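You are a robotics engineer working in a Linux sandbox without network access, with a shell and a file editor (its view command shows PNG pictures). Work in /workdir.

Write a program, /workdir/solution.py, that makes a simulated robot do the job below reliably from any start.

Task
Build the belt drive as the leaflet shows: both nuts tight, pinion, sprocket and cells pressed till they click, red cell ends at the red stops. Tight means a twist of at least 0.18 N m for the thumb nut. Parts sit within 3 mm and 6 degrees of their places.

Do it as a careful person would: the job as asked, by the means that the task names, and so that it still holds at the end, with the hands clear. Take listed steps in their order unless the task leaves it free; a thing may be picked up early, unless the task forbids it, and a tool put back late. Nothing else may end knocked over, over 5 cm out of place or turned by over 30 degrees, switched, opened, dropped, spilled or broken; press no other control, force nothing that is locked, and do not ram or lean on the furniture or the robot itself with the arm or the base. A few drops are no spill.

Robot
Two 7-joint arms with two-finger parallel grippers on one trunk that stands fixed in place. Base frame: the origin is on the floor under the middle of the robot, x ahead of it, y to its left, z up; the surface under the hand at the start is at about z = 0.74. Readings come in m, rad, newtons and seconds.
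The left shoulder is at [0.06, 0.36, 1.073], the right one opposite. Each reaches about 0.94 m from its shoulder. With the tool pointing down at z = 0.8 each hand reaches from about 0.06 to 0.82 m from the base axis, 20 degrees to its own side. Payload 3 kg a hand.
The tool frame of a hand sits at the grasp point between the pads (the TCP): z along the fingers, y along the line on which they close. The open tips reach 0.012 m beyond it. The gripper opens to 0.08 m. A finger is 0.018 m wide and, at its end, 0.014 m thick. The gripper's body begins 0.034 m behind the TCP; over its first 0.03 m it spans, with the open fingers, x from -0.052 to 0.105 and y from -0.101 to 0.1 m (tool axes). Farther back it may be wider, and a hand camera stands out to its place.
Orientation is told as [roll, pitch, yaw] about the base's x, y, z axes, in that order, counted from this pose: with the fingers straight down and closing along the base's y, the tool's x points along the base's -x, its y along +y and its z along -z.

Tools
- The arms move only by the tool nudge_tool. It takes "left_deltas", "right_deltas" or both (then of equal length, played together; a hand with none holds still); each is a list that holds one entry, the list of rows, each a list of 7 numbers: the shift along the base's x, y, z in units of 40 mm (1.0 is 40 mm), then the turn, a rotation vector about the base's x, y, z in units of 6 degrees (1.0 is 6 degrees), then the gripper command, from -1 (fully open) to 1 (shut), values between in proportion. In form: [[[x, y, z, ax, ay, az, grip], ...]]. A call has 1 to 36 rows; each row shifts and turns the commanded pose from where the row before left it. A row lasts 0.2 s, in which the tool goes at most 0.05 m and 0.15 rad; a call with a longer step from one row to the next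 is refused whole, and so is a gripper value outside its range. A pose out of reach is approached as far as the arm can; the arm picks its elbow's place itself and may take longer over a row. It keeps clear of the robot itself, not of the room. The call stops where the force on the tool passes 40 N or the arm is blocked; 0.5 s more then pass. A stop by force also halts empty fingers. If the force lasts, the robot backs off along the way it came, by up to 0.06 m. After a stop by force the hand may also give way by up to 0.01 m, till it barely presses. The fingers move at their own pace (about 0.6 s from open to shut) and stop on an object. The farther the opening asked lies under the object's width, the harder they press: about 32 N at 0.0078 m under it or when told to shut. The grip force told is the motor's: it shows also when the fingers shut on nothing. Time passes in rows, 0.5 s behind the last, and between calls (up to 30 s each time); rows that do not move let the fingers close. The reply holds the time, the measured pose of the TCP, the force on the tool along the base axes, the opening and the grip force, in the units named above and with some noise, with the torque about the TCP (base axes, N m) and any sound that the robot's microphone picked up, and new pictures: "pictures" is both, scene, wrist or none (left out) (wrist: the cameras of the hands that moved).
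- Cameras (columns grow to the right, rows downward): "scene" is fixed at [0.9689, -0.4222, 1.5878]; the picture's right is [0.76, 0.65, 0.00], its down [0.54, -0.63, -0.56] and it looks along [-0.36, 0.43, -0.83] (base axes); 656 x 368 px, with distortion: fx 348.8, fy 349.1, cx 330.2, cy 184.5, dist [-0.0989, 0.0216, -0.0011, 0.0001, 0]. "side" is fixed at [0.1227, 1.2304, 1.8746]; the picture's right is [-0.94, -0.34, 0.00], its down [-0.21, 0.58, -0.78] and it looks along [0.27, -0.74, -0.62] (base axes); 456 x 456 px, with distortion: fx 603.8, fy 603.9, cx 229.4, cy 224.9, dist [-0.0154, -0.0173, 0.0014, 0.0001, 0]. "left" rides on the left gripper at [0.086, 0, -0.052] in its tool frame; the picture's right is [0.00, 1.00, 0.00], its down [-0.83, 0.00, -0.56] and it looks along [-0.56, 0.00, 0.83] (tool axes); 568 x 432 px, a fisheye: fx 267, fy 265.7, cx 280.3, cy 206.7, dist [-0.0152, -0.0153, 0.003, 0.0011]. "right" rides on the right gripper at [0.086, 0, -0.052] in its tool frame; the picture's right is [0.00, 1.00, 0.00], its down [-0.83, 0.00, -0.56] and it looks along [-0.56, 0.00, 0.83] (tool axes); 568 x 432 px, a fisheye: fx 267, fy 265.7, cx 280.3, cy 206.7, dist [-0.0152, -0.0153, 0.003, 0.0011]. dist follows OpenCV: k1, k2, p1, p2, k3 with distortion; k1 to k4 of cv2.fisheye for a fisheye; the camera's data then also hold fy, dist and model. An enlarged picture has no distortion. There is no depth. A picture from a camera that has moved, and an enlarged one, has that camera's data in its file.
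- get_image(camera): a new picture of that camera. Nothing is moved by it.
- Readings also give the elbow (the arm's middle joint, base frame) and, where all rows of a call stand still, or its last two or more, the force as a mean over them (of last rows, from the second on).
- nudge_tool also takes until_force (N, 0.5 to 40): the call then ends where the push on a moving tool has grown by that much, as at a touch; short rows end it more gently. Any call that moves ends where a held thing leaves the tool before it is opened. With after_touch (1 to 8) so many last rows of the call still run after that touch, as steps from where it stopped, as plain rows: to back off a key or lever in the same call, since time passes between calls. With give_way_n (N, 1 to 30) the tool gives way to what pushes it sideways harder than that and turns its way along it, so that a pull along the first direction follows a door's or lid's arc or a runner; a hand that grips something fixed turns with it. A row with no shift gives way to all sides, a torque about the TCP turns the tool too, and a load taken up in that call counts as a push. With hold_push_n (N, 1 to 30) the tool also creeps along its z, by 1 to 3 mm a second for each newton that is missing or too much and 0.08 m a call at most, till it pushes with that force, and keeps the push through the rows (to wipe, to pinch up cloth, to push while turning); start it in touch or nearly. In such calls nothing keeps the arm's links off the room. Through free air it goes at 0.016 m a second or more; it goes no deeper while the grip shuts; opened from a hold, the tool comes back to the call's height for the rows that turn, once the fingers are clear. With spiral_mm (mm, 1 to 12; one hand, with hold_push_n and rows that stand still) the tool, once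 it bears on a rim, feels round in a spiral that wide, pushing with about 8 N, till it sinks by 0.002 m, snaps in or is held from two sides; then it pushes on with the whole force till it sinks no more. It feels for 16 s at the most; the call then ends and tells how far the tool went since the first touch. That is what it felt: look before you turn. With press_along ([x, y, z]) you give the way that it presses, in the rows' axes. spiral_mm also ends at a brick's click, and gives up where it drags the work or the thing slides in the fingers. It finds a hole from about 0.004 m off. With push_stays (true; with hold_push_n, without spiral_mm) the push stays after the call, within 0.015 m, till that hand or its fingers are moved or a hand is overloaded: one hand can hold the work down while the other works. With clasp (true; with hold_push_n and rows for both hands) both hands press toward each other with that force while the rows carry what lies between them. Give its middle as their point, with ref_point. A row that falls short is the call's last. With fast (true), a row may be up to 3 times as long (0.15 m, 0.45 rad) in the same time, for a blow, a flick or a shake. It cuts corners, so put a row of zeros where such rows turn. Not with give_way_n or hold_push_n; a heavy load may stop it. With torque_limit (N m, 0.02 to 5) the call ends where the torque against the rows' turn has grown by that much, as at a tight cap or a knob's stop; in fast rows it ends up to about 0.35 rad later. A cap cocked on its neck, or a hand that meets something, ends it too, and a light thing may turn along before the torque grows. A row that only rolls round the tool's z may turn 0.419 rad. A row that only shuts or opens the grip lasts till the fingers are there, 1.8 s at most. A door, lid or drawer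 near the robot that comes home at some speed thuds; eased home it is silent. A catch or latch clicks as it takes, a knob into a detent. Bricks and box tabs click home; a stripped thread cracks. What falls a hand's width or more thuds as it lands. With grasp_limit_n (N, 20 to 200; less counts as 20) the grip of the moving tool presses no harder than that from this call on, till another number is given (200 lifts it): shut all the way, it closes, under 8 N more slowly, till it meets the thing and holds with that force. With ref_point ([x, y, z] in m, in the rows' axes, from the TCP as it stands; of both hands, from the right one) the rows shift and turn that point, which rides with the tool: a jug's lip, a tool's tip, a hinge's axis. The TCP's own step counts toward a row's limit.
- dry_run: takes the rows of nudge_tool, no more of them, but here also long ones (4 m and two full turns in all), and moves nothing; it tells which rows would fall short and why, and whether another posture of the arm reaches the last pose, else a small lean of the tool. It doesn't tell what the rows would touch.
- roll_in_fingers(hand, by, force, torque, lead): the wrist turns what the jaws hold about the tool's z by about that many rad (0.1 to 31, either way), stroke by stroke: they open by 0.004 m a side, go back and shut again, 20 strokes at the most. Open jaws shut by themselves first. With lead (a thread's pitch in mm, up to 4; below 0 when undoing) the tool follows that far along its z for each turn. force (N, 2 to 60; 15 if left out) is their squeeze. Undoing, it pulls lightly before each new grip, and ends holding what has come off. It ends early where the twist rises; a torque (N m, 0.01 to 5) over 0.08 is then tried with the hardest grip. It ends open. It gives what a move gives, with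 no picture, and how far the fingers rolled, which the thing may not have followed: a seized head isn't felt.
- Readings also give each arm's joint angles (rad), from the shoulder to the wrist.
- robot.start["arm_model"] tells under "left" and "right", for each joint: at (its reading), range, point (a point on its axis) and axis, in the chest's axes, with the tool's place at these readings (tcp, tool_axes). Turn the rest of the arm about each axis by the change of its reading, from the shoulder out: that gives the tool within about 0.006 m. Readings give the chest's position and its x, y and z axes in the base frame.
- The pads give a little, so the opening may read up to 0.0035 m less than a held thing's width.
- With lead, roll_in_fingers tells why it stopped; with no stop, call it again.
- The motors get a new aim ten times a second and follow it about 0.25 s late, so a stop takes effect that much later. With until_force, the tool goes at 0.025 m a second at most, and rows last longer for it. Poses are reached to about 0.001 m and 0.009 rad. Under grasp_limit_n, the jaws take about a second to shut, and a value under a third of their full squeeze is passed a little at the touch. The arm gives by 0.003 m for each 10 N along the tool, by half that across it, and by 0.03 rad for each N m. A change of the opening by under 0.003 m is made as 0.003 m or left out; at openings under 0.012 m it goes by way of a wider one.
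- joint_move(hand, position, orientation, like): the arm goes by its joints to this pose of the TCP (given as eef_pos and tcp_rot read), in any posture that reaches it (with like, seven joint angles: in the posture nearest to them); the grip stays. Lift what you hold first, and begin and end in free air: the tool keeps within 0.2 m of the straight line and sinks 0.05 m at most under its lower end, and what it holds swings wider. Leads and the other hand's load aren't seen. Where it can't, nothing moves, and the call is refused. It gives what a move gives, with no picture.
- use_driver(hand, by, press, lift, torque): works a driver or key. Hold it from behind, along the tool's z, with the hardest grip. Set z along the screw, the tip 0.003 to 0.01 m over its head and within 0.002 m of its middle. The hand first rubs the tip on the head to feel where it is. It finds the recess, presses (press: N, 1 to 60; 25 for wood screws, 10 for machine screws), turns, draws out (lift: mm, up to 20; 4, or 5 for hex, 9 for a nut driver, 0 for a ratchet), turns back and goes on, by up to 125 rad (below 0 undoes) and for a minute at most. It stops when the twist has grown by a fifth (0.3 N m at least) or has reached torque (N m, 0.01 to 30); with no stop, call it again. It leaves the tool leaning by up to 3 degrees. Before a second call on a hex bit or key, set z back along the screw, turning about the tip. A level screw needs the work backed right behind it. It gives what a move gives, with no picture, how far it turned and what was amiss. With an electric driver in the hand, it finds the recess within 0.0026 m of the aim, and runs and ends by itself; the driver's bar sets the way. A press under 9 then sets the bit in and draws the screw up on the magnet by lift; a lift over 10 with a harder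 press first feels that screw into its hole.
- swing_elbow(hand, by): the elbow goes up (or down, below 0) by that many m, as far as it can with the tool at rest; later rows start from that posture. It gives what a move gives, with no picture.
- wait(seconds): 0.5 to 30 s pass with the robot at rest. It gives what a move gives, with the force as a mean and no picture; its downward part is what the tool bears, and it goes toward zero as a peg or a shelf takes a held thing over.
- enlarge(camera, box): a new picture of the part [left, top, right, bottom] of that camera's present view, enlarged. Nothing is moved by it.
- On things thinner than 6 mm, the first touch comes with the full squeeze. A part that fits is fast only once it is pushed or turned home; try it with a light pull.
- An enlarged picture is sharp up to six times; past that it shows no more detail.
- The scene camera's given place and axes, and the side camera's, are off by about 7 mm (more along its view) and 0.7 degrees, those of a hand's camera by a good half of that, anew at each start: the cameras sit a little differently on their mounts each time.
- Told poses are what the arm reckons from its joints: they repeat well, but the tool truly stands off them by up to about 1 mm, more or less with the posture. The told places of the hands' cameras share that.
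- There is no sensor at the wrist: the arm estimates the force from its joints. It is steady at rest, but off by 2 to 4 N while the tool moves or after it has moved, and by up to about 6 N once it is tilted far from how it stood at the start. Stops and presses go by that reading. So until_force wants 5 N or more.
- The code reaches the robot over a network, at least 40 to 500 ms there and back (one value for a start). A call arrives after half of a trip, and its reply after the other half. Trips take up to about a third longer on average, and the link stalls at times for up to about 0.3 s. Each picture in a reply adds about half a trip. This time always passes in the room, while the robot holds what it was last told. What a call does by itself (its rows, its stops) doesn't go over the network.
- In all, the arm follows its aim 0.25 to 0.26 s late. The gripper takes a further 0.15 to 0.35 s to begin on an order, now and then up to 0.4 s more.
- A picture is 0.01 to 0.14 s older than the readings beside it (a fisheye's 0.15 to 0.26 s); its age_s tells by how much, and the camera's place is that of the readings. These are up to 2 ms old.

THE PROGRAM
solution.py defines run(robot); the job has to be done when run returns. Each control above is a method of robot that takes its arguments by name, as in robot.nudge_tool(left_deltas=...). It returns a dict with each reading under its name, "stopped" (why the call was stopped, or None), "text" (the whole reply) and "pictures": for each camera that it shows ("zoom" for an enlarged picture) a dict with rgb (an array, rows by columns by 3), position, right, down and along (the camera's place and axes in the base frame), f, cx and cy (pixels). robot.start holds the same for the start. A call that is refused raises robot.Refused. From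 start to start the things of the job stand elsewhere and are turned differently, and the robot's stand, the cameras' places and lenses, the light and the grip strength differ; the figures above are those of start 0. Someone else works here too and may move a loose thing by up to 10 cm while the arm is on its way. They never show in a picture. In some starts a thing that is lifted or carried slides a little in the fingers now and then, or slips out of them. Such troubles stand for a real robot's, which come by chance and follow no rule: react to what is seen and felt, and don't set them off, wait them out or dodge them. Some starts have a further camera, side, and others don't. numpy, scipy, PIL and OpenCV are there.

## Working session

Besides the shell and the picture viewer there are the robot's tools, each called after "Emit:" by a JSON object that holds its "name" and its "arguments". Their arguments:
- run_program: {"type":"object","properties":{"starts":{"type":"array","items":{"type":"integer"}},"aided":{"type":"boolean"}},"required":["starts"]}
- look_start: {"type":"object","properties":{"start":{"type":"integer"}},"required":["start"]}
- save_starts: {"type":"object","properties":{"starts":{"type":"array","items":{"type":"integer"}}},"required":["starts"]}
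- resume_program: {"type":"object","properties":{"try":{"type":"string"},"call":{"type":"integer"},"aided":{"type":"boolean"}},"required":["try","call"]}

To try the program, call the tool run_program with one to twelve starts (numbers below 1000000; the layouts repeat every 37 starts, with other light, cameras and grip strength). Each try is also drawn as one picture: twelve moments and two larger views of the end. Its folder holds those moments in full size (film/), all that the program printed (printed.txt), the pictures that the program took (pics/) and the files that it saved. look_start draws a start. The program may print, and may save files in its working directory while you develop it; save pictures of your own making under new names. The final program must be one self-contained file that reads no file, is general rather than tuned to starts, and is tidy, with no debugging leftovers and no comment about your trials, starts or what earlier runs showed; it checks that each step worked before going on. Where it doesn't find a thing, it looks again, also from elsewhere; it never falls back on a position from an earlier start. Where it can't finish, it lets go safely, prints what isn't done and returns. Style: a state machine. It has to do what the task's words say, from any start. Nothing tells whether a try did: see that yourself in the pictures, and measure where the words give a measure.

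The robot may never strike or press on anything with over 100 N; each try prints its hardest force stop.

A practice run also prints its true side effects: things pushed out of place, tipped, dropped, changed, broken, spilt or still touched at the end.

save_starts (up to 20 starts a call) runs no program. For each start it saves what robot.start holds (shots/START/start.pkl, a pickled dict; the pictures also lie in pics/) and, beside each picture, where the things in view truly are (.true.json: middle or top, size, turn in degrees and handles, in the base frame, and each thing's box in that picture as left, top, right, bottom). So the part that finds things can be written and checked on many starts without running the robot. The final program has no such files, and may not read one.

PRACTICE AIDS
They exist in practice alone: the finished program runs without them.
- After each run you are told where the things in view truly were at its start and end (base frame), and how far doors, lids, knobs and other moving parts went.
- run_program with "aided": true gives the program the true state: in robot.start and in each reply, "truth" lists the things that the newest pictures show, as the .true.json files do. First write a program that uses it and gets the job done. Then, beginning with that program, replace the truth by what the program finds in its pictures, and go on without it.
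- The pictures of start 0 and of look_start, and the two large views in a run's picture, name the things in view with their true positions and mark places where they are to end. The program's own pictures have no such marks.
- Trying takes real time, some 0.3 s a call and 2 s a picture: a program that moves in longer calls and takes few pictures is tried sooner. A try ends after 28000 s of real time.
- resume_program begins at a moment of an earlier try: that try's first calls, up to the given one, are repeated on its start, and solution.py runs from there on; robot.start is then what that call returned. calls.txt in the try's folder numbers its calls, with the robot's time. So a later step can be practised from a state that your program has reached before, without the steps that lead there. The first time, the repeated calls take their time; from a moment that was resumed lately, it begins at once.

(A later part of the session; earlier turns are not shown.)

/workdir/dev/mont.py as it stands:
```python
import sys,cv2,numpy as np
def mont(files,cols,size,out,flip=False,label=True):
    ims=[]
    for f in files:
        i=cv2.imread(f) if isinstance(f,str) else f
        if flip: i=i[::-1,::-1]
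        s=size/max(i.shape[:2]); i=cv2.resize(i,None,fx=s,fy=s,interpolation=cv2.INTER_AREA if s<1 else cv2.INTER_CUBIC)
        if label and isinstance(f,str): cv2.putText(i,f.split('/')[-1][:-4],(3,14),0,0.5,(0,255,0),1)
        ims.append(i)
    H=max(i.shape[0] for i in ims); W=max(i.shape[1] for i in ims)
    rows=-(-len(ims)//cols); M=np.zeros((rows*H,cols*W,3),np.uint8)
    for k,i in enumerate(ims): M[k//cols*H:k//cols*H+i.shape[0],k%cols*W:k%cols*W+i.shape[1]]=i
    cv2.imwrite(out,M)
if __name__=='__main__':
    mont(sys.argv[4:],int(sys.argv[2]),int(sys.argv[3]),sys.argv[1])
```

View /tmp/m1.png

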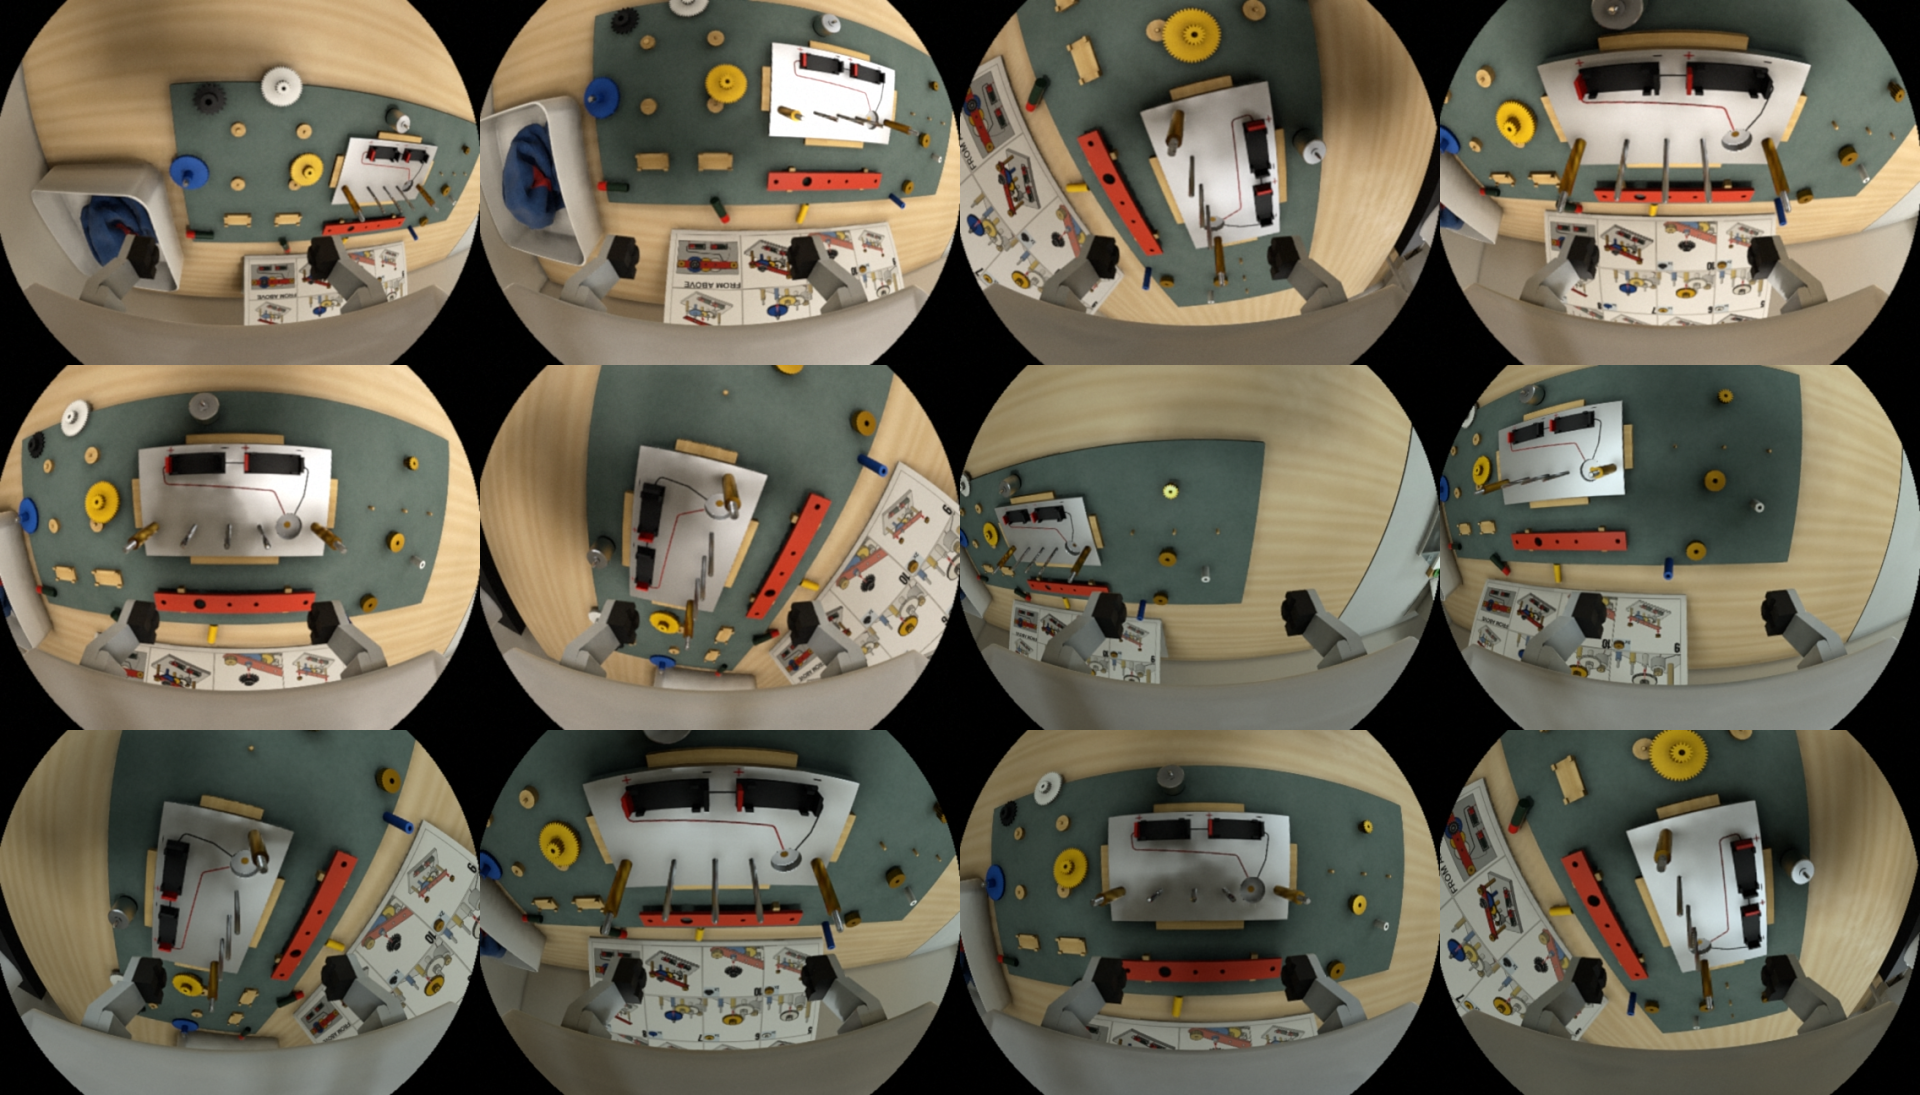

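View /tmp/m2.png

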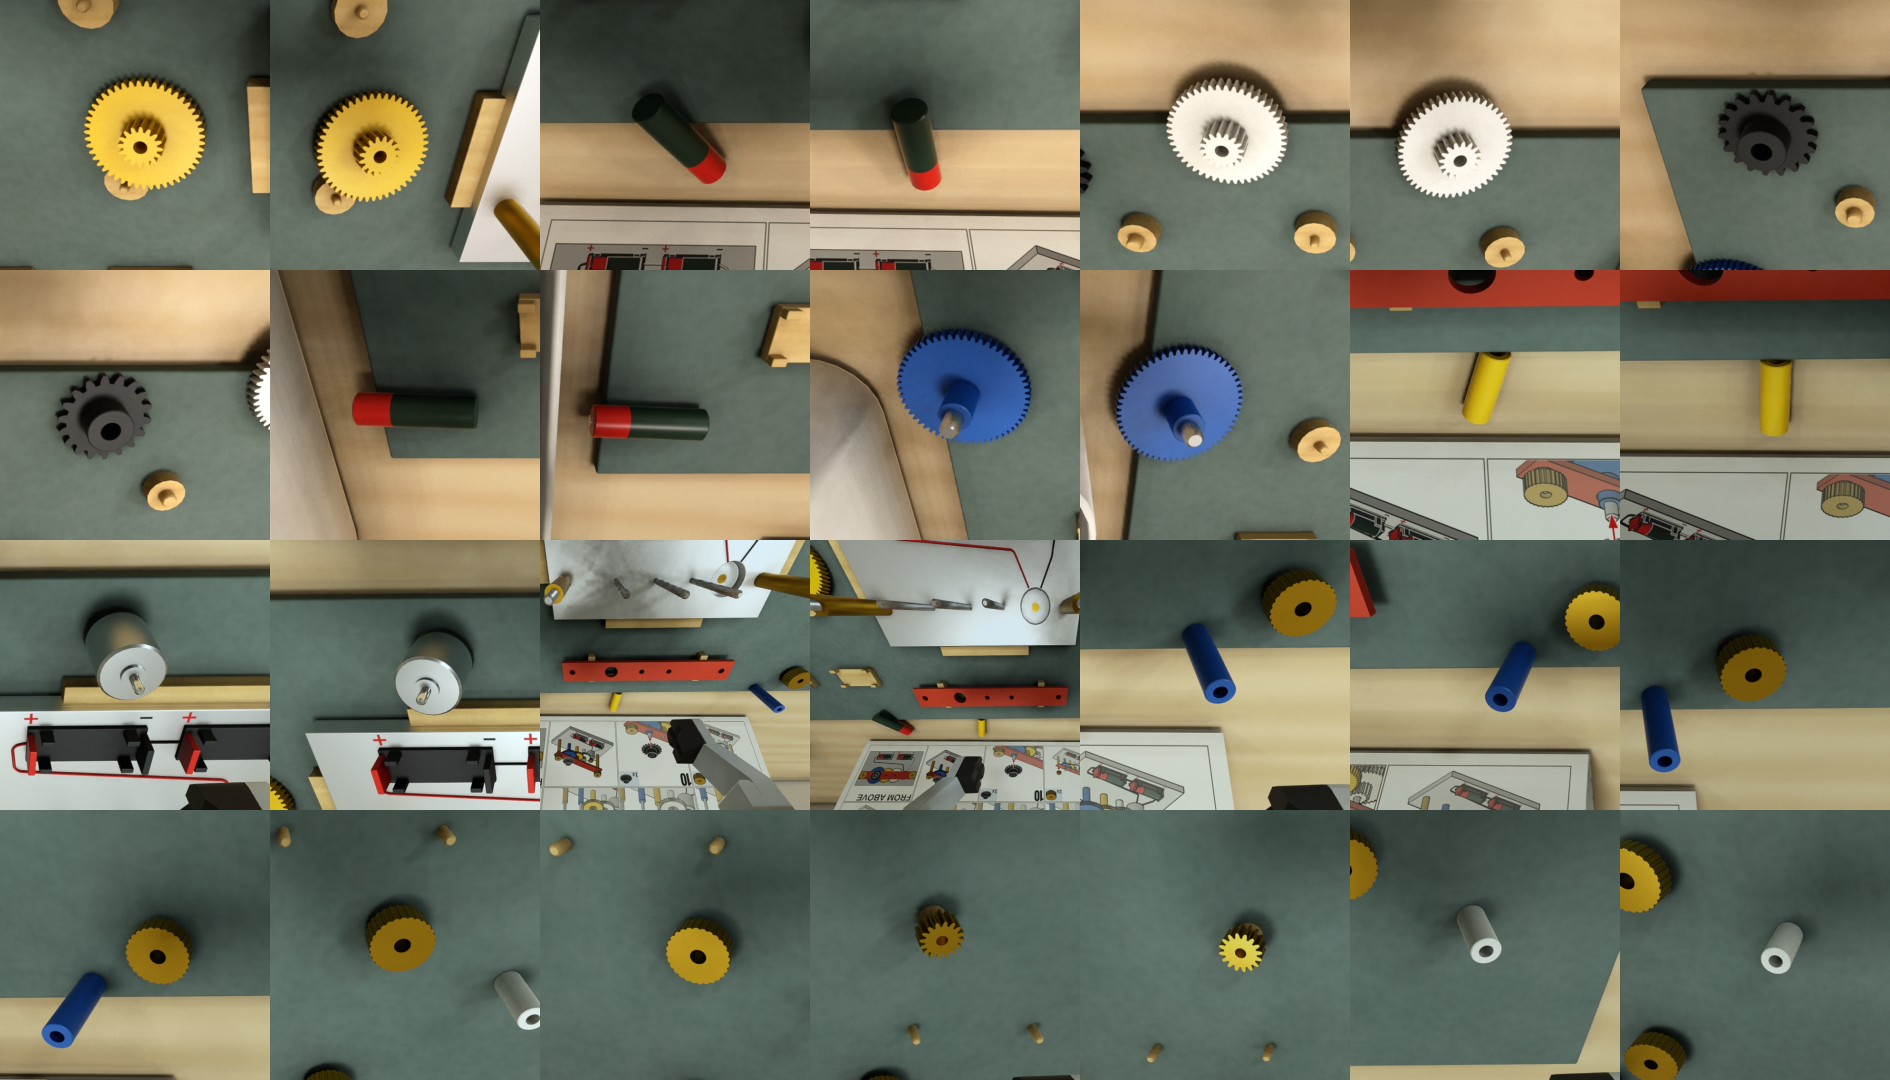

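```bash
cd /workdir/dev; cat > /tmp/a.py <<'EOF'
import sys; sys.path.insert(0,'/workdir/dev')
import pickle,cv2,numpy as np
from mont import mont
D=pickle.load(open('/workdir/runs/015_start53/data.pkl','rb'))
print({k:(v if k not in('rgb','truth') else '..') for k,v in D['views'][0].items()})
print({k:(v if k not in('rgb','truth') else '..') for k,v in D['views'][3].items()})
print(D['start']['arm_model']['left']); print(D['start']['arm_model'].keys()); print([k for k in D['start']])
ims=[]
for s in(49,52,65,67,73):
    D=pickle.load(open(f'/workdir/runs/015_start{s}/data.pkl','rb'))
    ims+=[v['rgb'][:,:,::-1] for v in D['views'] if v['tag']=='can motor']
    ims+=[v['rgb'][:,:,::-1] for v in D['views'] if v['tag']=='cell'][:3:2]
    ims+=[v['rgb'][:,:,::-1] for v in D['views'] if v['tag']=='chain sprocket'][:1]
    ims+=[v['rgb'][:,:,::-1] for v in D['views'] if v['tag']=='white gear'][:1]
    ims+=[v['rgb'][:,:,::-1] for v in D['views'] if v['tag']=='thumb nut'][:1]
mont(ims,7,230,'/tmp/m2.png')
EOF
python3 /tmp/a.py
```

```text
{'position': array([ 0.492 , -0.217 ,  1.0119]), 'right': array([-0.0021,  1.    , -0.001 ]), 'down': array([0.8273, 0.0023, 0.5617]), 'along': array([ 5.617e-01,  4.000e-04, -8.273e-01]), 'f': 267.0, 'cx': 280.3, 'cy': 206.7, 'fy': 265.7, 'dist': array([-0.0152, -0.0153,  0.003 ,  0.0011]), 'model': 'fisheye', 'age_s': 0.26, 'rgb': '..', 'tool': (array([ 0.578 , -0.2167,  0.9591]), array([[-0.999998, -0.002   ,  0.      ],
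       [-0.002   ,  0.999998,  0.      ],
       [ 0.      ,  0.      , -1.      ]])), 'width': 0.08, 'hand': 'right', 'tag': 'cal0', 'truth': '..'}
{'position': array([ 0.6559, -0.1009,  0.9526]), 'right': array([-0.9664,  0.2572,  0.0025]), 'down': array([0.2148, 0.8017, 0.5577]), 'along': array([ 0.1414,  0.5395, -0.8301]), 'f': 353.1, 'cx': 184.6, 'cy': 232.3, 'age_s': 0.253, 'rgb': '..', 'tool': (array([ 0.6773, -0.0177,  0.8997]), array([[-0.25784681, -0.96618044, -0.00322161],
       [-0.96617287,  0.25785918, -0.0043152 ],
       [ 0.00499998,  0.00199997, -0.9999855 ]])), 'width': 0.08, 'hand': 'right', 'tag': 'calz2', 'truth': '..'}
{'at': [0.08325, 0.15184, 0.02286, 2.08131, -0.00349, 0.90775, 0.10856], 'range': [[-2.86234, 2.86234], [-1.72788, 1.72788], [-2.86234, 2.86234], [0.10472, 3.03687], [-2.86234, 2.86234], [-0.57596, 3.12414], [-3.64774, 2.07694]], 'point': [[0.06, 0.36, 0.0], [0.06, 0.36, 0.0], [0.1076, 0.356, 0.3124], [0.1887, 0.3474, 0.2999], [0.5402, 0.3095, 0.1288], [0.5402, 0.3095, 0.1288], [0.6278, 0.2999, 0.0219]], 'axis': [[0.0, 0.0, -1.0], [0.0831, 0.9965, 0.0], [-0.1507, 0.0126, -0.9885], [0.1056, 0.9944, -0.0034], [-0.784, 0.0853, 0.6149], [0.1077, 0.9942, -0.0007], [-0.0007, 0.0007, 1.0]], 'slides': [False, False, False, False, False, False, False], 'tcp': [0.6279, 0.2998, -0.0781], 'tool_axes': [[-1.0, -0.0006, -0.0007], [-0.0006, 1.0, -0.0007], [0.0007, -0.0007, -1.0]]}
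dict_keys(['left', 'right'])
['stopped', 'text', 'time_s', 'left_eef_pos', 'left_tcp_rot', 'left_force', 'left_moment', 'left_width', 'left_grasp_force', 'left_joint angles', 'left_elbow', 'right_eef_pos', 'right_tcp_rot', 'right_force', 'right_moment', 'right_width', 'right_grasp_force', 'right_joint angles', 'right_elbow', 'chest position', 'chest axes', 'truth', 'pictures', 'arm_model']
```

View /tmp/m2.png

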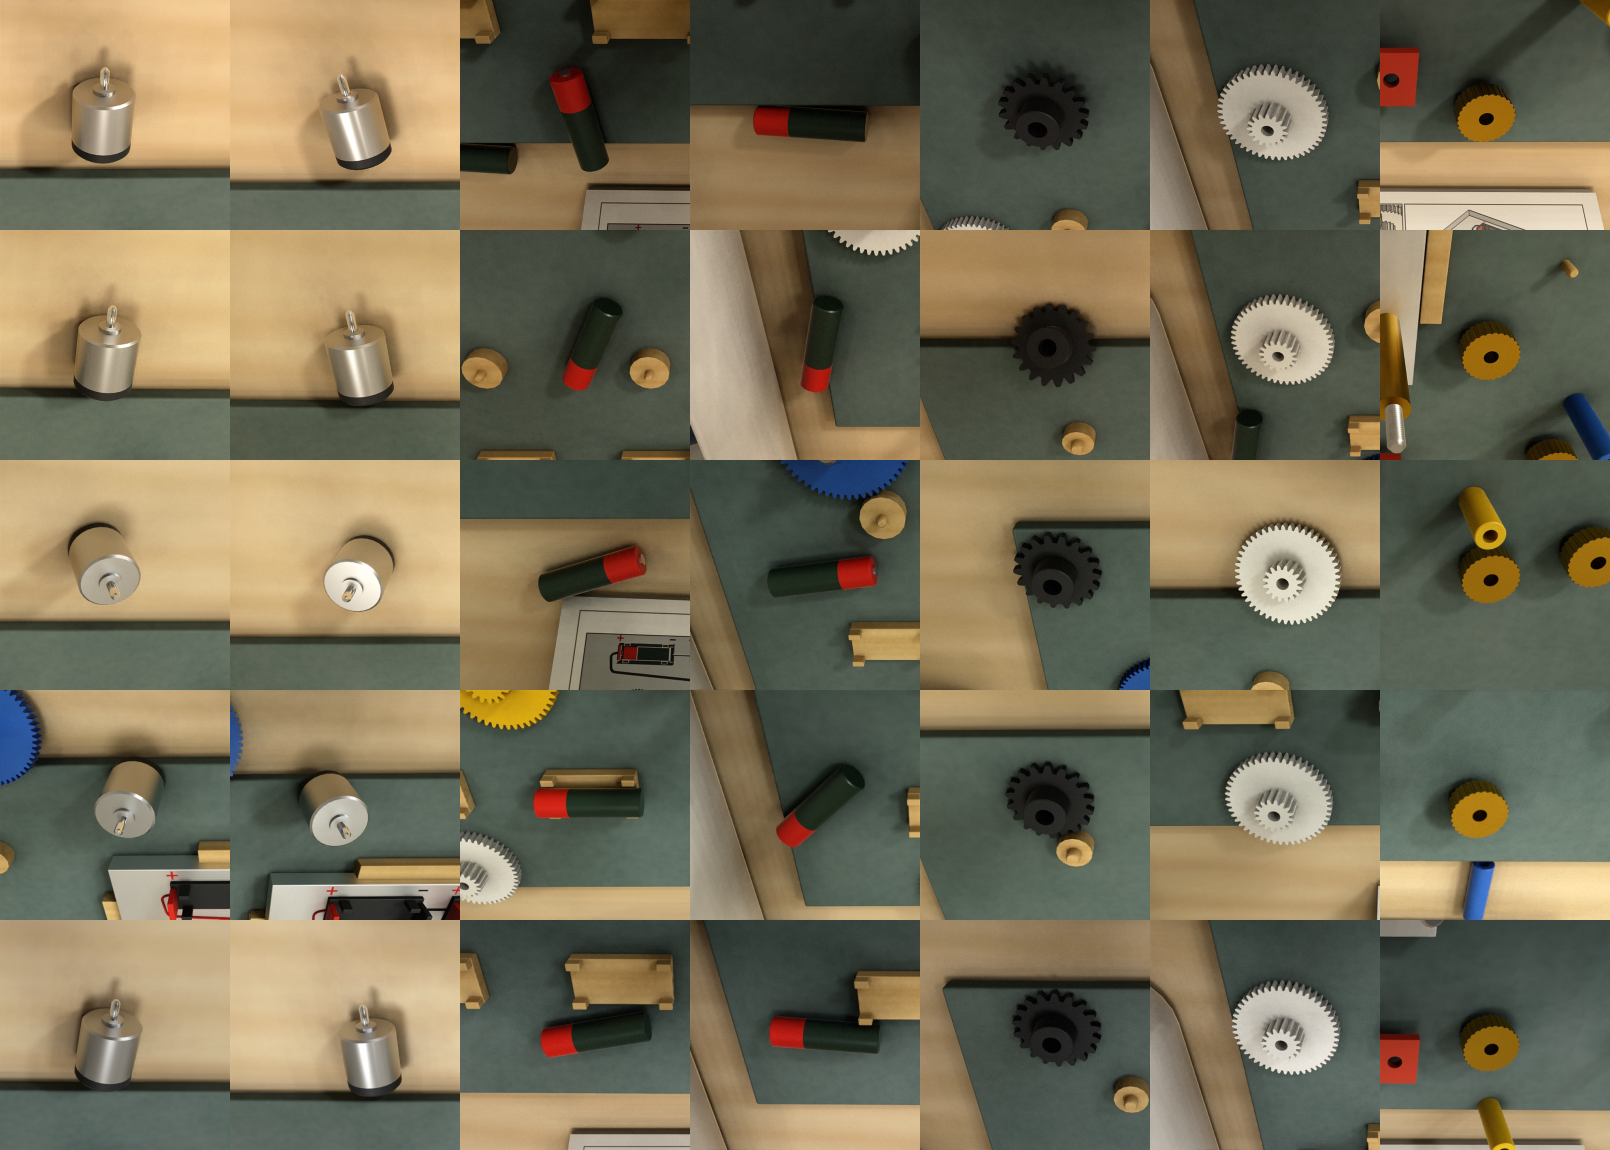

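```bash
mkdir -p /workdir/src; cd /workdir/src
cat > 00_head.py <<'EOF'
"""Builds the belt drive of the leaflet with a two-armed robot.

The hand cameras are calibrated on the drive plate, and every part is found by fitting
its known shape to the pictures.  A state machine then takes the leaflet's steps in
order: find a part, plan a grasp, pick it up, measure it in the hand, fit it, press or
tighten it, and check the result.  Lengths are in millimetres, angles in radians.
"""
import itertools
import math
from dataclasses import dataclass, field

import cv2
import numpy as np
from scipy import ndimage
from scipy.spatial.transform import Rotation

EOF
cat > 10_geometry.py <<'EOF'
# --------------------------------------------------------------------------- geometry

DEG = math.pi / 180
X, Y, Z = np.eye(3)


def unit(v):
    return v / np.maximum(np.linalg.norm(v, axis=-1, keepdims=True), 1e-12)


def turn(vector):
    """The rotation matrix of a rotation vector."""
    return cv2.Rodrigues(np.asarray(vector, float))[0]


def rotation_vector(matrix):
    return Rotation.from_matrix(matrix).as_rotvec()


def angle_between(a, b):
    return math.atan2(np.linalg.norm(np.cross(a, b)), np.dot(a, b))


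def swing(a, b):
    """The smallest rotation that takes direction a to direction b."""
    axis = np.cross(a, b)
    if np.linalg.norm(axis) < 1e-9:
        axis = np.cross(a, X if abs(a[0]) < 0.9 else Y)
    return turn(unit(axis) * angle_between(a, b))


def pose(position=(0, 0, 0), rotation=np.eye(3)):
    matrix = np.eye(4)
    matrix[:3, :3], matrix[:3, 3] = rotation, position
    return matrix


def inverse(matrix):
    return pose(-matrix[:3, 3] @ matrix[:3, :3], matrix[:3, :3].T)


def shifted(matrix, shift):
    return pose(matrix[:3, 3] + shift, matrix[:3, :3])


def apply(matrix, points):
    return np.asarray(points, float) @ matrix[:3, :3].T + matrix[:3, 3]


def segment(start, end, spacing):
    """Points along a straight edge, and its direction at each."""
    start, span = np.asarray(start, float), np.subtract(end, start)
    count = max(1, round(np.linalg.norm(span) / spacing))
    points = start + np.outer((np.arange(count) + 0.5) / count, span)
    return points, np.tile(unit(span), (count, 1))


def circle(centre, radius, spacing):
    """Points round a level circle, and its direction at each."""
    angles = np.linspace(0, math.tau, max(8, round(math.tau * radius / spacing)), endpoint=False)
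    outward = np.c_[np.cos(angles), np.sin(angles), 0 * angles]
    return np.add(centre, radius * outward), outward[:, [1, 0, 2]] * (-1, 1, 0)


def ticks(low, high, spacing):
    return np.linspace(low, high, math.ceil((high - low) / spacing) + 1)


@dataclass(frozen=True)
class Cylinder:
    """An upright cylinder; teeth reach that far to either side of its radius."""
    radius: float
    bottom: float
    top: float
    colour: str
    x: float = 0
    y: float = 0
    teeth: float = 0

    def edges(self, eye, spacing):
        towards = eye[:2] - (self.x, self.y)
        bearing = math.atan2(towards[1], towards[0])
        spread = math.acos(min(1, self.radius / max(np.linalg.norm(towards), 1e-6)))
        for angle in (bearing - spread, bearing + spread):
            x, y = self.x + self.radius * math.cos(angle), self.y + self.radius * math.sin(angle)
            yield segment((x, y, self.bottom), (x, y, self.top), spacing)
        for z in (self.bottom, self.top):
            yield circle((self.x, self.y, z), self.radius, spacing)

    def entry(self, eye, rays, slack):
        """How far along each ray the solid, shrunk by slack, begins (inf if missed)."""
        offset = eye[:2] - (self.x, self.y)
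        a = rays[:, 0] ** 2 + rays[:, 1] ** 2 + 1e-12
        b = rays[:, :2] @ offset
        square = b * b - a * (offset @ offset - (self.radius - slack) ** 2)
        root = np.sqrt(np.maximum(square, 0))
        caps = np.subtract((self.bottom + slack, self.top - slack), eye[2]) / (rays[:, 2:] + 1e-12)
        near = np.maximum((-b - root) / a, caps.min(1))
        far = np.minimum((-b + root) / a, caps.max(1))
        return np.where((square > 0) & (far > near) & (far > 0), near, np.inf)

    def surface(self, spacing):
        radius = self.radius + self.teeth
        rings = [(radius, z) for z in ticks(self.bottom, self.top, 2 * spacing)]
        rings += [(r, z) for r in np.arange(radius - 2 * spacing, 0, -2 * spacing) for z in (self.bottom, self.top)]
        return np.vstack([circle((self.x, self.y, z), r, spacing)[0] for r, z in rings])


@dataclass(frozen=True)
class Box:
    x: tuple
    y: tuple
    z: tuple
    colour: str
    teeth: float = 0

    @property
    def bounds(self):
        return np.sort([self.x, self.y, self.z], axis=1).T.astype(float)

    @property
    def corners(self):
        return np.array(list(itertools.product(self.x, self.y, self.z)), float)

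    def edges(self, eye, spacing):
        corners = self.corners
        for index, bit in itertools.product(range(8), (1, 2, 4)):
            if not index & bit:
                yield segment(corners[index], corners[index | bit], spacing)

    def entry(self, eye, rays, slack):
        low, high = self.bounds
        first, second = (low + slack - eye) / (rays + 1e-12), (high - slack - eye) / (rays + 1e-12)
        near, far = np.minimum(first, second).max(1), np.maximum(first, second).min(1)
        return np.where((far > near) & (far > 0), near, np.inf)

    def surface(self, spacing):
        low, high = self.bounds
        grid = np.stack(np.meshgrid(*(ticks(a, b, spacing) for a, b in zip(low, high))), -1).reshape(-1, 3)
        return grid[((grid == low) | (grid == high)).any(1)]


@dataclass(frozen=True)
class Ring:
    """A circular edge on a face, such as the mouth of a bore."""
    radius: float
    z: float
    x: float = 0
    y: float = 0
    teeth: float = 0

    def edges(self, eye, spacing):
        yield circle((self.x, self.y, self.z), self.radius, spacing / 2)


class Shape:
    """Solids and marks in a frame of their own."""

    def __init__(self, *members):
        self.members = members
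        self.solids = [member for member in members if not isinstance(member, Ring)]
        self.points = np.vstack([solid.surface(3 if isinstance(solid, Cylinder) else 4) for solid in self.solids])
        self.middle = (self.points.min(0) + self.points.max(0)) / 2
        self.reach = np.linalg.norm(self.points - self.middle, axis=1).max()

    def entries(self, eye, points, slack=0.0):
        """For each solid, the share of the way from the eye to each point at which it is met."""
        return np.array([solid.entry(eye, points - eye, slack) for solid in self.solids])

    def hides(self, eye, points, slack=0.15):
        return self.entries(eye, points, slack).min(0) < 1

    def outline(self, eye, spacing):
        """The edges seen from the eye: points, their directions, and the size of their teeth."""
        runs = [(points, tangents, np.full(len(points), float(member.teeth)))
                for member in self.members for points, tangents in member.edges(eye, spacing)]
        points, tangents, teeth = (np.concatenate(column) for column in zip(*runs))
        seen = ~self.hides(eye, points)
        return points[seen], tangents[seen], teeth[seen]


EOF
cat > 30_camera.py <<'EOF'
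# ---------------------------------------------------------------------------- pictures

class View:
    """One picture of a hand camera, with all that is needed to project into it."""

    def __init__(self, picture, camera, tool, opening):
        self.rgb = np.asarray(picture["rgb"])
        self.camera, self.tool, self.hand = camera, tool, hand_shape(opening)
        left, _, right = np.linalg.svd(np.column_stack([picture[key] for key in ("right", "down", "along")]))
        self.told = pose(np.multiply(picture["position"], 1000), left @ right)
        self.focal = np.array([picture["f"], picture.get("fy", picture["f"])])
        self.centre = np.array([picture["cx"], picture["cy"]])
        self.fisheye = picture["dist"] if picture.get("model") == "fisheye" else None
        self.size = np.array(self.rgb.shape[1::-1])
        self.smoothed = {}

    @property
    def pose(self):
        return self.told @ self.camera.correction

    @property
    def eye(self):
        return self.pose[:3, 3]

    def lens(self, points):
        """Pixels of points that are given in the camera's frame."""
        if self.fisheye is None:
            return self.centre + self.focal * points[..., :2] / np.maximum(points[..., 2:], 1e-3)
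        radius = np.hypot(points[..., 0], points[..., 1]) + 1e-9
        angle = np.minimum(np.arctan2(radius, points[..., 2]), 1.5)
        bent = angle * np.polyval([*self.fisheye[::-1], 1], angle * angle)
        return self.centre + self.focal * points[..., :2] * (bent / radius)[..., None]

    def project(self, points):
        return self.lens(apply(inverse(self.pose), points))

    def pixels_per_mm(self, point):
        local = apply(inverse(self.pose), point)
        return self.focal[0] / (local[2] if self.fisheye is None else np.linalg.norm(local))

    def contains(self, pixels, border=4):
        inside = ((pixels > border) & (pixels < self.size - 1 - border)).all(-1)
        if self.fisheye is None:
            return inside
        return inside & (np.linalg.norm(pixels - self.size / 2, axis=-1) < 0.485 * self.size[0] - border)

    def sees(self, points, others=()):
        """Which points are in the picture and hidden neither by the hand nor by other things."""
        seen, eye = self.contains(self.project(points)), self.eye
        for shape, place, slack in [(self.hand, self.tool, -1.0)] + [(t.shape, t.pose, 0.3) for t in others]:
            local_eye, local = apply(inverse(place), eye), apply(inverse(place), points)
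            rays, towards = unit(local - local_eye), shape.middle - local_eye
            close = seen & (towards @ towards - (rays @ towards) ** 2 < (shape.reach + 2) ** 2)
            if close.any():
                seen[close] = ~shape.hides(local_eye, local[close], slack)
        return seen

    def blurred(self, sigma):
        sigma = 0.5 * 2 ** max(0, round(math.log2(sigma / 0.5)))
        if sigma not in self.smoothed:
            self.smoothed[sigma] = cv2.GaussianBlur(self.rgb.astype(np.float32), (0, 0), sigma)
        return self.smoothed[sigma]


def sample(image, pixels):
    """Interpolates an image at a two-dimensional array of pixels."""
    return cv2.remap(image, pixels.astype(np.float32), None, cv2.INTER_LINEAR, borderMode=cv2.BORDER_REPLICATE)


@dataclass
class Camera:
    """What is learnt about one hand camera: how it really sits, and its colour cast."""
    correction: np.ndarray = field(default_factory=pose)
    board_colour: np.ndarray = field(default_factory=lambda: np.array([75.0, 92.0, 84.0]))


EOF
cat > 40_fit.py <<'EOF'
# ------------------------------------------------------------------- fitting by edges

def nearest_edges(view, pixels, normals, window, ramp):
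    """Looks along each normal for the nearest strong edge; gives its offset and its contrast.

    A row of teeth is averaged along its length and so becomes one edge, `ramp` pixels soft.
    """
    fine = max(0.5, window / 7)
    step = np.maximum(fine, ramp / 2.5)[:, None]
    steps = np.arange(-13, 14)
    tangents = normals[:, ::-1] * (-1, 1)
    line = pixels[:, None] + (step * steps)[..., None] * normals[:, None]
    image, breadth = view.blurred(fine * 0.8), np.maximum(2.5 * fine, 1.3 * ramp)[:, None]
    profile = np.mean([sample(image, line + (k * breadth * tangents)[:, None]) for k in np.linspace(-1, 1, 7)], axis=0)
    rise = profile[:, 4:] + profile[:, 3:-1] - profile[:, 1:-3] - profile[:, :-4]
    contrast = np.linalg.norm(rise, axis=2) / 2 * np.sqrt(120 / (profile[:, 2:-2].mean(2) + 30))
    before, here, after = contrast[:, :-2], contrast[:, 1:-1], contrast[:, 2:]
    offsets = step * steps[3:-3]
    nearness = np.exp(-0.5 * (offsets / np.maximum(0.6 * window, ramp)[:, None]) ** 2)
    merit = np.minimum(here, 45) * nearness * ((here >= before) & (here > after))
    best = (np.arange(len(pixels)), merit.argmax(1))
    bend = np.minimum(before[best] - 2 * here[best] + after[best], -1e-6)
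    offset = offsets[best] + step[:, 0] * np.clip((before[best] - after[best]) / (2 * bend), -0.5, 0.5)
    return offset, here[best] * (merit[best] > 0)


@dataclass
class Fit:
    pose: np.ndarray
    support: float
    correction: np.ndarray


def fit_edges(shape, start, views, doubt, windows, others=(), axes=np.eye(3), mount_doubt=(0,) * 6, spacing=1.5):
    """Moves a shape until its edges lie on those of the pictures.

    `doubt` tells how far the shape may be shifted along and turned about `axes`, and
    `mount_doubt` the same for the camera on its mount.  `windows` are the distances, in
    millimetres, within which edges are sought in each round.  The support of the result is
    the share of the visible outline that lies on an edge.
    """
    spread = np.array([*doubt, *mount_doubt, 0.004], float)
    free = np.flatnonzero(spread)
    pivot = apply(start, shape.middle)

    def placed(state):
        rotation = turn(axes @ state[3:6])
        return pose(pivot + axes @ state[:3] + rotation @ (start[:3, 3] - pivot), rotation @ start[:3, :3])

    def mount(state):
        return pose(state[6:9], turn(state[9:12]))

    def projected(view, state, points):
        grown = shape.middle + (points - shape.middle) * (1 + state[12])
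        return view.lens(apply(inverse(view.pose @ mount(state)) @ placed(state), grown))

    state, support = np.zeros(13), 0.0
    for window in windows:
        rows = []
        for view in views:
            place = placed(state)
            scale = view.pixels_per_mm(apply(place, shape.middle))
            points, tangents, teeth = shape.outline(apply(inverse(place), view.eye), max(spacing, 3 / scale))
            seen = view.sees(apply(place, points), others)
            if seen.sum() < 6:
                continue
            points, tangents, teeth = points[seen], tangents[seen], teeth[seen]
            pixels = projected(view, state, points)
            normals = unit(projected(view, state, points + 0.05 * tangents) - pixels)[:, ::-1] * (-1, 1)
            reach = max(window * scale, 1.5)
            offset, contrast = nearest_edges(view, pixels, normals, reach, 1.2 * teeth * scale)
            slopes = [((projected(view, state + 1e-4 * np.eye(13)[k], points) - pixels) * normals).sum(1) / 1e-4
                      for k in free]
            noise = np.sqrt(0.3 ** 2 + (0.1 * scale) ** 2 + (0.3 * teeth * scale) ** 2)
            rows.append(np.column_stack([offset, contrast, noise, np.hypot(noise, 0.25 * reach), *slopes]))
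        if not rows:
            return Fit(start, 0.0, pose())
        table = np.vstack(rows)
        offset, contrast, noise, tolerance = table[:, :4].T
        slopes, trust, change = table[:, 4:], np.clip((contrast - 5) / 15, 0, 1), np.zeros(len(free))
        for _ in range(5):
            weight = 0.3 * trust / (1 + ((offset - slopes @ change) / tolerance) ** 2) / noise ** 2
            normal = slopes.T @ (slopes * weight[:, None]) + np.diag(spread[free] ** -2.0)
            change = np.linalg.solve(normal, slopes.T @ (weight * offset) - state[free] / spread[free] ** 2)
        state[free] += change
        support = float(np.mean(trust * (abs(offset - slopes @ change) < 2.5 * noise)))
    return Fit(placed(state), support, mount(state))


EOF
cat > 20_kit.py <<'EOF'
# ----------------------------------------------------------------------------- the kit

ROW_X, WELL_Y, POST_Y = 26, 58, 88
SHAFT_Y = {"white": 26, "yellow": -6, "blue": -42}
HOLDER_X, HOLDER_Y = -40, 38
BOARD_Z, TABLE_Z = -12, -21


def holder(y):
    x = HOLDER_X
    yield Box((x - 11, x + 11), (y - 29, y + 29), (0, 3), "black")
    yield Box((x - 8, x + 8), (y - 29, y - 26), (3, 15), "red")
    yield Box((x - 8, x + 8), (y + 26, y + 29), (3, 15), "black")


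PLATE = Shape(
    Box((-60, 60), (-102, 102), (BOARD_Z, 0), "white"), Ring(14.7, 0, ROW_X, WELL_Y),
    *(Cylinder(2.5, 0, 64, "steel", ROW_X, y) for y in SHAFT_Y.values()),
    *(Cylinder(6, 0, 56, "brass", ROW_X, y) for y in (POST_Y, -POST_Y)),
    *(Cylinder(3, 56, 74, "steel", ROW_X, y) for y in (POST_Y, -POST_Y)),
    *holder(HOLDER_Y), *holder(-HOLDER_Y))

HANDS = {}


def hand_shape(opening):
    """The gripper in its tool frame at an opening."""
    half = round(opening) / 2
    if half not in HANDS:
        fingers = [Box((-breadth, breadth), (side * half, side * (half + thickness)), z, "grey") for side in (-1, 1)
                   for breadth, thickness, z in ((9, 14, (-8, 12)), (10, 20, (-18, -8)), (10.5, 27, (-34, -18)))]
        HANDS[half] = Shape(
            *fingers, Box((-21, 21), (-101, 101), (-100, -34), "grey"), Box((-52, -21), (-16, 16), (-85, -46), "grey"))
    return HANDS[half]


@dataclass
class Thing:
    shape: Shape
    pose: np.ndarray


EOF
cat > /workdir/dev/build.py <<'EOF'
import glob,sys
out=sys.argv[1] if len(sys.argv)>1 else '/workdir/dev/core.py'
open(out,'w').write(''.join(open(f).read() for f in sorted(glob.glob('/workdir/src/[0-9]*.py'))).rstrip()+'\n')
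EOF
cat > /workdir/dev/data.py <<'EOF'
import pickle,glob,numpy as np,cv2,time
from core import *
from mont import mont
def load(s):
    D=pickle.load(open(sorted(glob.glob(f'/workdir/runs/*_start{s}/data.pkl'))[-1],'rb')); cams={h:Camera() for h in('left','right')}; V=[]
    for p in D['views']:
        v=View(p,cams[p['hand']],pose(p['tool'][0]*1e3,p['tool'][1]),p['width']*1e3); v.tag=p['tag']; v.side=p['hand']; v.truth=p['truth']; V.append(v)
    return D,cams,V
def alltruth(D):
    out=[]
    for v in [D['start']]+D['views']:
        for t in v['truth'] or []:
            if not any(u['name']==t['name'] and np.linalg.norm(np.subtract(u['centre'],t['centre']))<.01 for u in out): out.append(t)
    return out
def draw(v,things,k=1,box=None,col=(255,0,255),sp=1.5):
    im=cv2.resize(v.rgb[:,:,::-1],None,fx=k,fy=k,interpolation=cv2.INTER_CUBIC)
    for shape,T in things:
        P,_,_=shape.outline(apply(inverse(T),v.eye),sp); P=apply(T,P); P=P[v.sees(P)]
        for a in v.project(P): cv2.circle(im,tuple(np.int32((a+.5)*k*16-8)),14,col,-1,cv2.LINE_AA,4)
    return im
EOF
cd /workdir/dev; python3 build.py; cat > t_cal.py <<'EOF'
from data import *
np.set_printoptions(precision=2,suppress=True,linewidth=200)
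for s in(49,52,53,65,67,73):
    D,cams,V=load(s); c=[t for t in alltruth(D) if t['name']=='drive plate'][0]['centre']
    for h in cams:
      for kind in('cal','calz'):
        vs=[v for v in V if v.side==h and v.tag[:-1]==kind]; t0=time.time()
        F=fit_edges(PLATE,pose([c[0]*1e3,c[1]*1e3,761]),vs,(10,10,10,0,0,.05),(8,6,4,2,1,.7,.7),mount_doubt=(4,4,4,.01,.01,.01),spacing=3)
        print(s,h,kind.ljust(4),F.pose[:3,3],(rotation_vector(F.pose[:3,:3])[2]/DEG).round(2),F.correction[:3,3],rotation_vector(F.correction[:3,:3])/DEG,round(F.support,2),round(time.time()-t0,1))
EOF
python3 t_cal.py
```

```text
49 left cal  [656.94  92.73 759.29] -0.03 [0.89 2.68 3.25] [-0.12  0.48  0.17] 0.75 0.7
49 left calz [657.4   92.87 759.37] -0.21 [1.54 2.36 5.23] [-0.19  0.26  0.3 ] 0.87 0.4
49 right cal  [657.06  93.13 762.94] 0.15 [0.79 0.95 6.04] [ 0.48 -0.14 -0.24] 0.8 0.6
49 right calz [657.49  93.18 762.75] -0.0 [0.49 0.62 7.51] [ 0.47 -0.12 -0.09] 0.87 0.4
52 left cal  [657.33  -6.84 761.2 ] -0.03 [1.01 1.76 1.36] [ 0.1  -0.19 -0.16] 0.79 0.5
52 left calz [657.43  -6.87 760.27] -0.16 [1.14 0.9  2.36] [ 0.09 -0.3  -0.06] 0.87 0.4
52 right cal  [658.47  -6.81 762.3 ] -0.06 [-0.99  2.09 -7.82] [ 0.12 -0.02  0.22] 0.75 0.6
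52 right calz [658.85  -6.95 762.11] -0.04 [-1.11  2.03 -6.29] [ 0.2  -0.08  0.15] 0.85 0.4
53 left cal  [658.17  43.66 759.33] 0.12 [-4.02  4.96 -3.41] [-0.06  0.21  0.51] 0.72 0.5
53 left calz [658.49  43.53 759.58] 0.04 [-4.1   5.31 -2.44] [-0.01  0.12  0.54] 0.82 0.4
53 right cal  [658.64  43.07 760.84] -0.02 [ 1.49 -1.15 -7.97] [0.1  0.33 0.09] 0.68 0.5
53 right calz [658.87  43.07 760.66] -0.04 [ 1.28 -0.68 -6.86] [0.23 0.33 0.13] 0.77 0.4
65 left cal  [658.22  41.92 760.03] -0.06 [0.24 3.99 2.01] [0.11 0.   0.  ] 0.73 0.5
65 left calz [658.56  42.09 759.45] 0.03 [0.31 3.71 3.82] [ 0.14 -0.08 -0.15] 0.81 0.4
65 right cal  [657.37  41.99 761.98] 0.46 [-4.26  1.33  0.05] [ 0.13 -0.27 -0.35] 0.66 0.5
65 right calz [657.61  42.76 761.22] -0.56 [-3.    0.37  1.52] [ 0.11 -0.58  0.59] 0.86 0.4
67 left cal  [656.77 -56.9  759.97] -0.16 [4.29 0.96 0.31] [-0.03  0.02  0.02] 0.63 0.5
67 left calz [656.92 -56.81 760.11] -0.13 [ 4.04  0.39 -0.29] [-0.09  0.03  0.04] 0.7 0.3
67 right cal  [657.   -55.53 761.82] 0.13 [ 0.22  1.75 -0.25] [ 0.07 -0.09 -0.3 ] 0.65 0.5
67 right calz [658.2  -55.38 761.61] -0.34 [0.11 0.43 5.  ] [-0.15 -0.14  0.2 ] 0.76 0.4
73 left cal  [659.12  42.76 760.26] 0.05 [-0.61 -0.02 -4.83] [-0.08 -0.39 -0.46] 0.73 0.5
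73 left calz [659.26  42.95 759.5 ] -0.21 [-0.41 -0.26 -3.66] [ 0.03 -0.5  -0.23] 0.8 0.4
73 right cal  [658.42  42.44 761.34] 0.04 [-5.39  1.72  2.13] [ 0.13  0.1  -0.22] 0.75 0.5
73 right calz [658.74  42.53 760.81] -0.04 [-5.47  1.33  4.08] [ 0.13  0.04 -0.15] 0.83 0.4
```

```bash
cd /workdir/dev; cat > t_cal2.py <<'EOF'
from data import *
np.set_printoptions(precision=2,suppress=True,linewidth=200)
ims=[]
for s,h in((65,'right'),(67,'right'),(53,'left')):
    D,cams,V=load(s); c=[t for t in alltruth(D) if t['name']=='drive plate'][0]['centre']
    vs=[v for v in V if v.side==h and v.tag[:3]=='cal']
    F=fit_edges(PLATE,pose([c[0]*1e3,c[1]*1e3,761]),vs,(10,10,10,0,0,.05),(8,8,6,6,4,4,3,2,1,.7,.7),mount_doubt=(4,4,4,.01,.01,.01),spacing=3)
    print(s,h,F.pose[:3,3],(rotation_vector(F.pose[:3,:3])[2]/DEG).round(2),F.correction[:3,3],rotation_vector(F.correction[:3,:3])/DEG,round(F.support,2))
    cams[h].correction=F.correction
    for v in vs:
        G=fit_edges(PLATE,F.pose,[v],(3,3,3,.02,.02,.02),(2,1,.7,.7),spacing=2); d=inverse(F.pose)@G.pose
        print('   ',v.tag.ljust(5),apply(d,[0,0,20])-[0,0,20],rotation_vector(d[:3,:3])/DEG,round(G.support,2),(v.told[:3,3]-apply(v.tool,[86,0,-52])))
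    if s==65: ims=[draw(v,[(PLATE,F.pose)],1.5,sp=3) for v in vs[2:6]]
mont(ims,2,850,'/tmp/m1.png')
EOF
python3 t_cal2.py
```

```text
65 right [657.43  42.2  761.13] 0.14 [-4.18  0.62  0.7 ] [ 0.16 -0.32 -0.04] 0.7
    cal0  [-1.62 -0.6   0.76] [ 0.14 -0.19 -0.08] 0.69 [-1.4  -0.6   0.83]
    cal1  [ 0.8  -0.06  1.43] [-0.01  0.08  0.02] 0.87 [-0.92  0.1   0.96]
    cal2  [0.   0.11 0.06] [-0.22 -0.18 -0.15] 0.77 [-1.06 -0.46  0.6 ]
    calz2 [-0.09  0.39  0.15] [-0.18 -0.07 -0.08] 0.9 [-1.16 -0.56  0.6 ]
    cal3  [-0.22 -0.09  0.2 ] [-0.14  0.14  0.12] 0.8 [-0.71 -0.3   0.44]
    calz3 [ 0.01 -0.31  0.12] [-0.1  -0.11  0.04] 0.78 [-0.71 -0.4   0.44]
    cal4  [-0.94 -0.77 -1.02] [-0.28  0.15  0.11] 0.87 [-1.19 -0.6  -0.01]
    calz4 [ 0.03 -0.2   0.  ] [-0.17  0.08  0.02] 0.91 [-1.19 -0.6   0.19]
    cal5  [-0.25  0.46 -0.05] [0.01 0.11 0.01] 0.83 [-0.75  0.12  1.07]
    calz5 [0.22 0.09 0.07] [-0.    0.05  0.01] 0.89 [-0.75  0.02  1.07]
67 right [657.17 -55.78 761.35] -0.01 [-0.49  0.91  0.73] [ 0.04  0.01 -0.12] 0.62
    cal0  [-0.38 -0.25  0.17] [ 0.21 -0.07  0.04] 0.64 [-1.2   0.27  0.7 ]
    cal1  [ 0.37 -0.33  0.54] [0.08 0.3  0.13] 0.81 [-0.22  0.1   1.04]
    cal2  [-0.01  0.48  1.15] [-0.26 -0.2  -0.03] 0.68 [-0.48  0.04  0.56]
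    calz2 [0.22 0.71 0.97] [-0.19 -0.03 -0.06] 0.84 [-0.48  0.04  0.56]
    cal3  [-0.39 -0.48 -0.13] [0.03 0.19 0.05] 0.74 [-0.54  0.59  0.24]
    calz3 [-0.28 -0.    0.32] [0.05 0.09 0.08] 0.76 [-0.64  0.69  0.24]
    cal4  [-0.83  0.4   0.51] [-0.11  0.52  0.22] 0.84 [-0.69  0.39  0.13]
    calz4 [ 0.11 -0.11 -0.56] [-0.16  0.43  0.07] 0.87 [-0.89  0.29  0.03]
    cal5  [-0.41  0.98 -0.38] [ 0.27  0.22 -0.06] 0.8 [-0.45  0.88  0.33]
    calz5 [ 0.62 -0.2  -0.07] [0.19 0.1  0.05] 0.86 [-0.55  0.78  0.23]
53 left [658.32  43.55 759.45] 0.1 [-4.12  5.14 -3.1 ] [-0.03  0.16  0.49] 0.74
    cal0  [ 0.67 -1.1  -1.75] [-0.53 -0.39 -0.08] 0.67 [-0.8   1.27 -0.8 ]
    cal1  [ 0.05 -0.19 -0.29] [-0.2  -0.14  0.01] 0.79 [-0.56  1.35 -0.41]
    cal2  [-0.41  0.1  -0.26] [-0.09 -0.14 -0.01] 0.77 [ 0.    1.52 -0.93]
    calz2 [ 0.18 -0.18 -0.18] [-0.16 -0.19  0.  ] 0.85 [ 0.1   1.52 -0.93]
    cal3  [-0.02 -0.05 -0.09] [ 0.01 -0.05  0.05] 0.74 [-0.47  1.05 -1.16]
    calz3 [ 0.09  0.07 -0.18] [ 0.03 -0.15  0.11] 0.76 [-0.37  1.25 -1.26]
    cal4  [-0.05 -0.53  0.13] [0.09 0.05 0.11] 0.77 [-0.27  0.87 -0.76]
    calz4 [-0.02  0.03 -0.21] [ 0.02 -0.01 -0.01] 0.86 [-0.27  0.77 -0.76]
    cal5  [0.18 0.12 0.1 ] [-0.23 -0.01 -0.04] 0.69 [-0.04  0.72 -1.11]
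    calz5 [-0.06  0.35 -0.29] [-0.11  0.08  0.  ] 0.83 [-0.04  0.72 -1.11]
```

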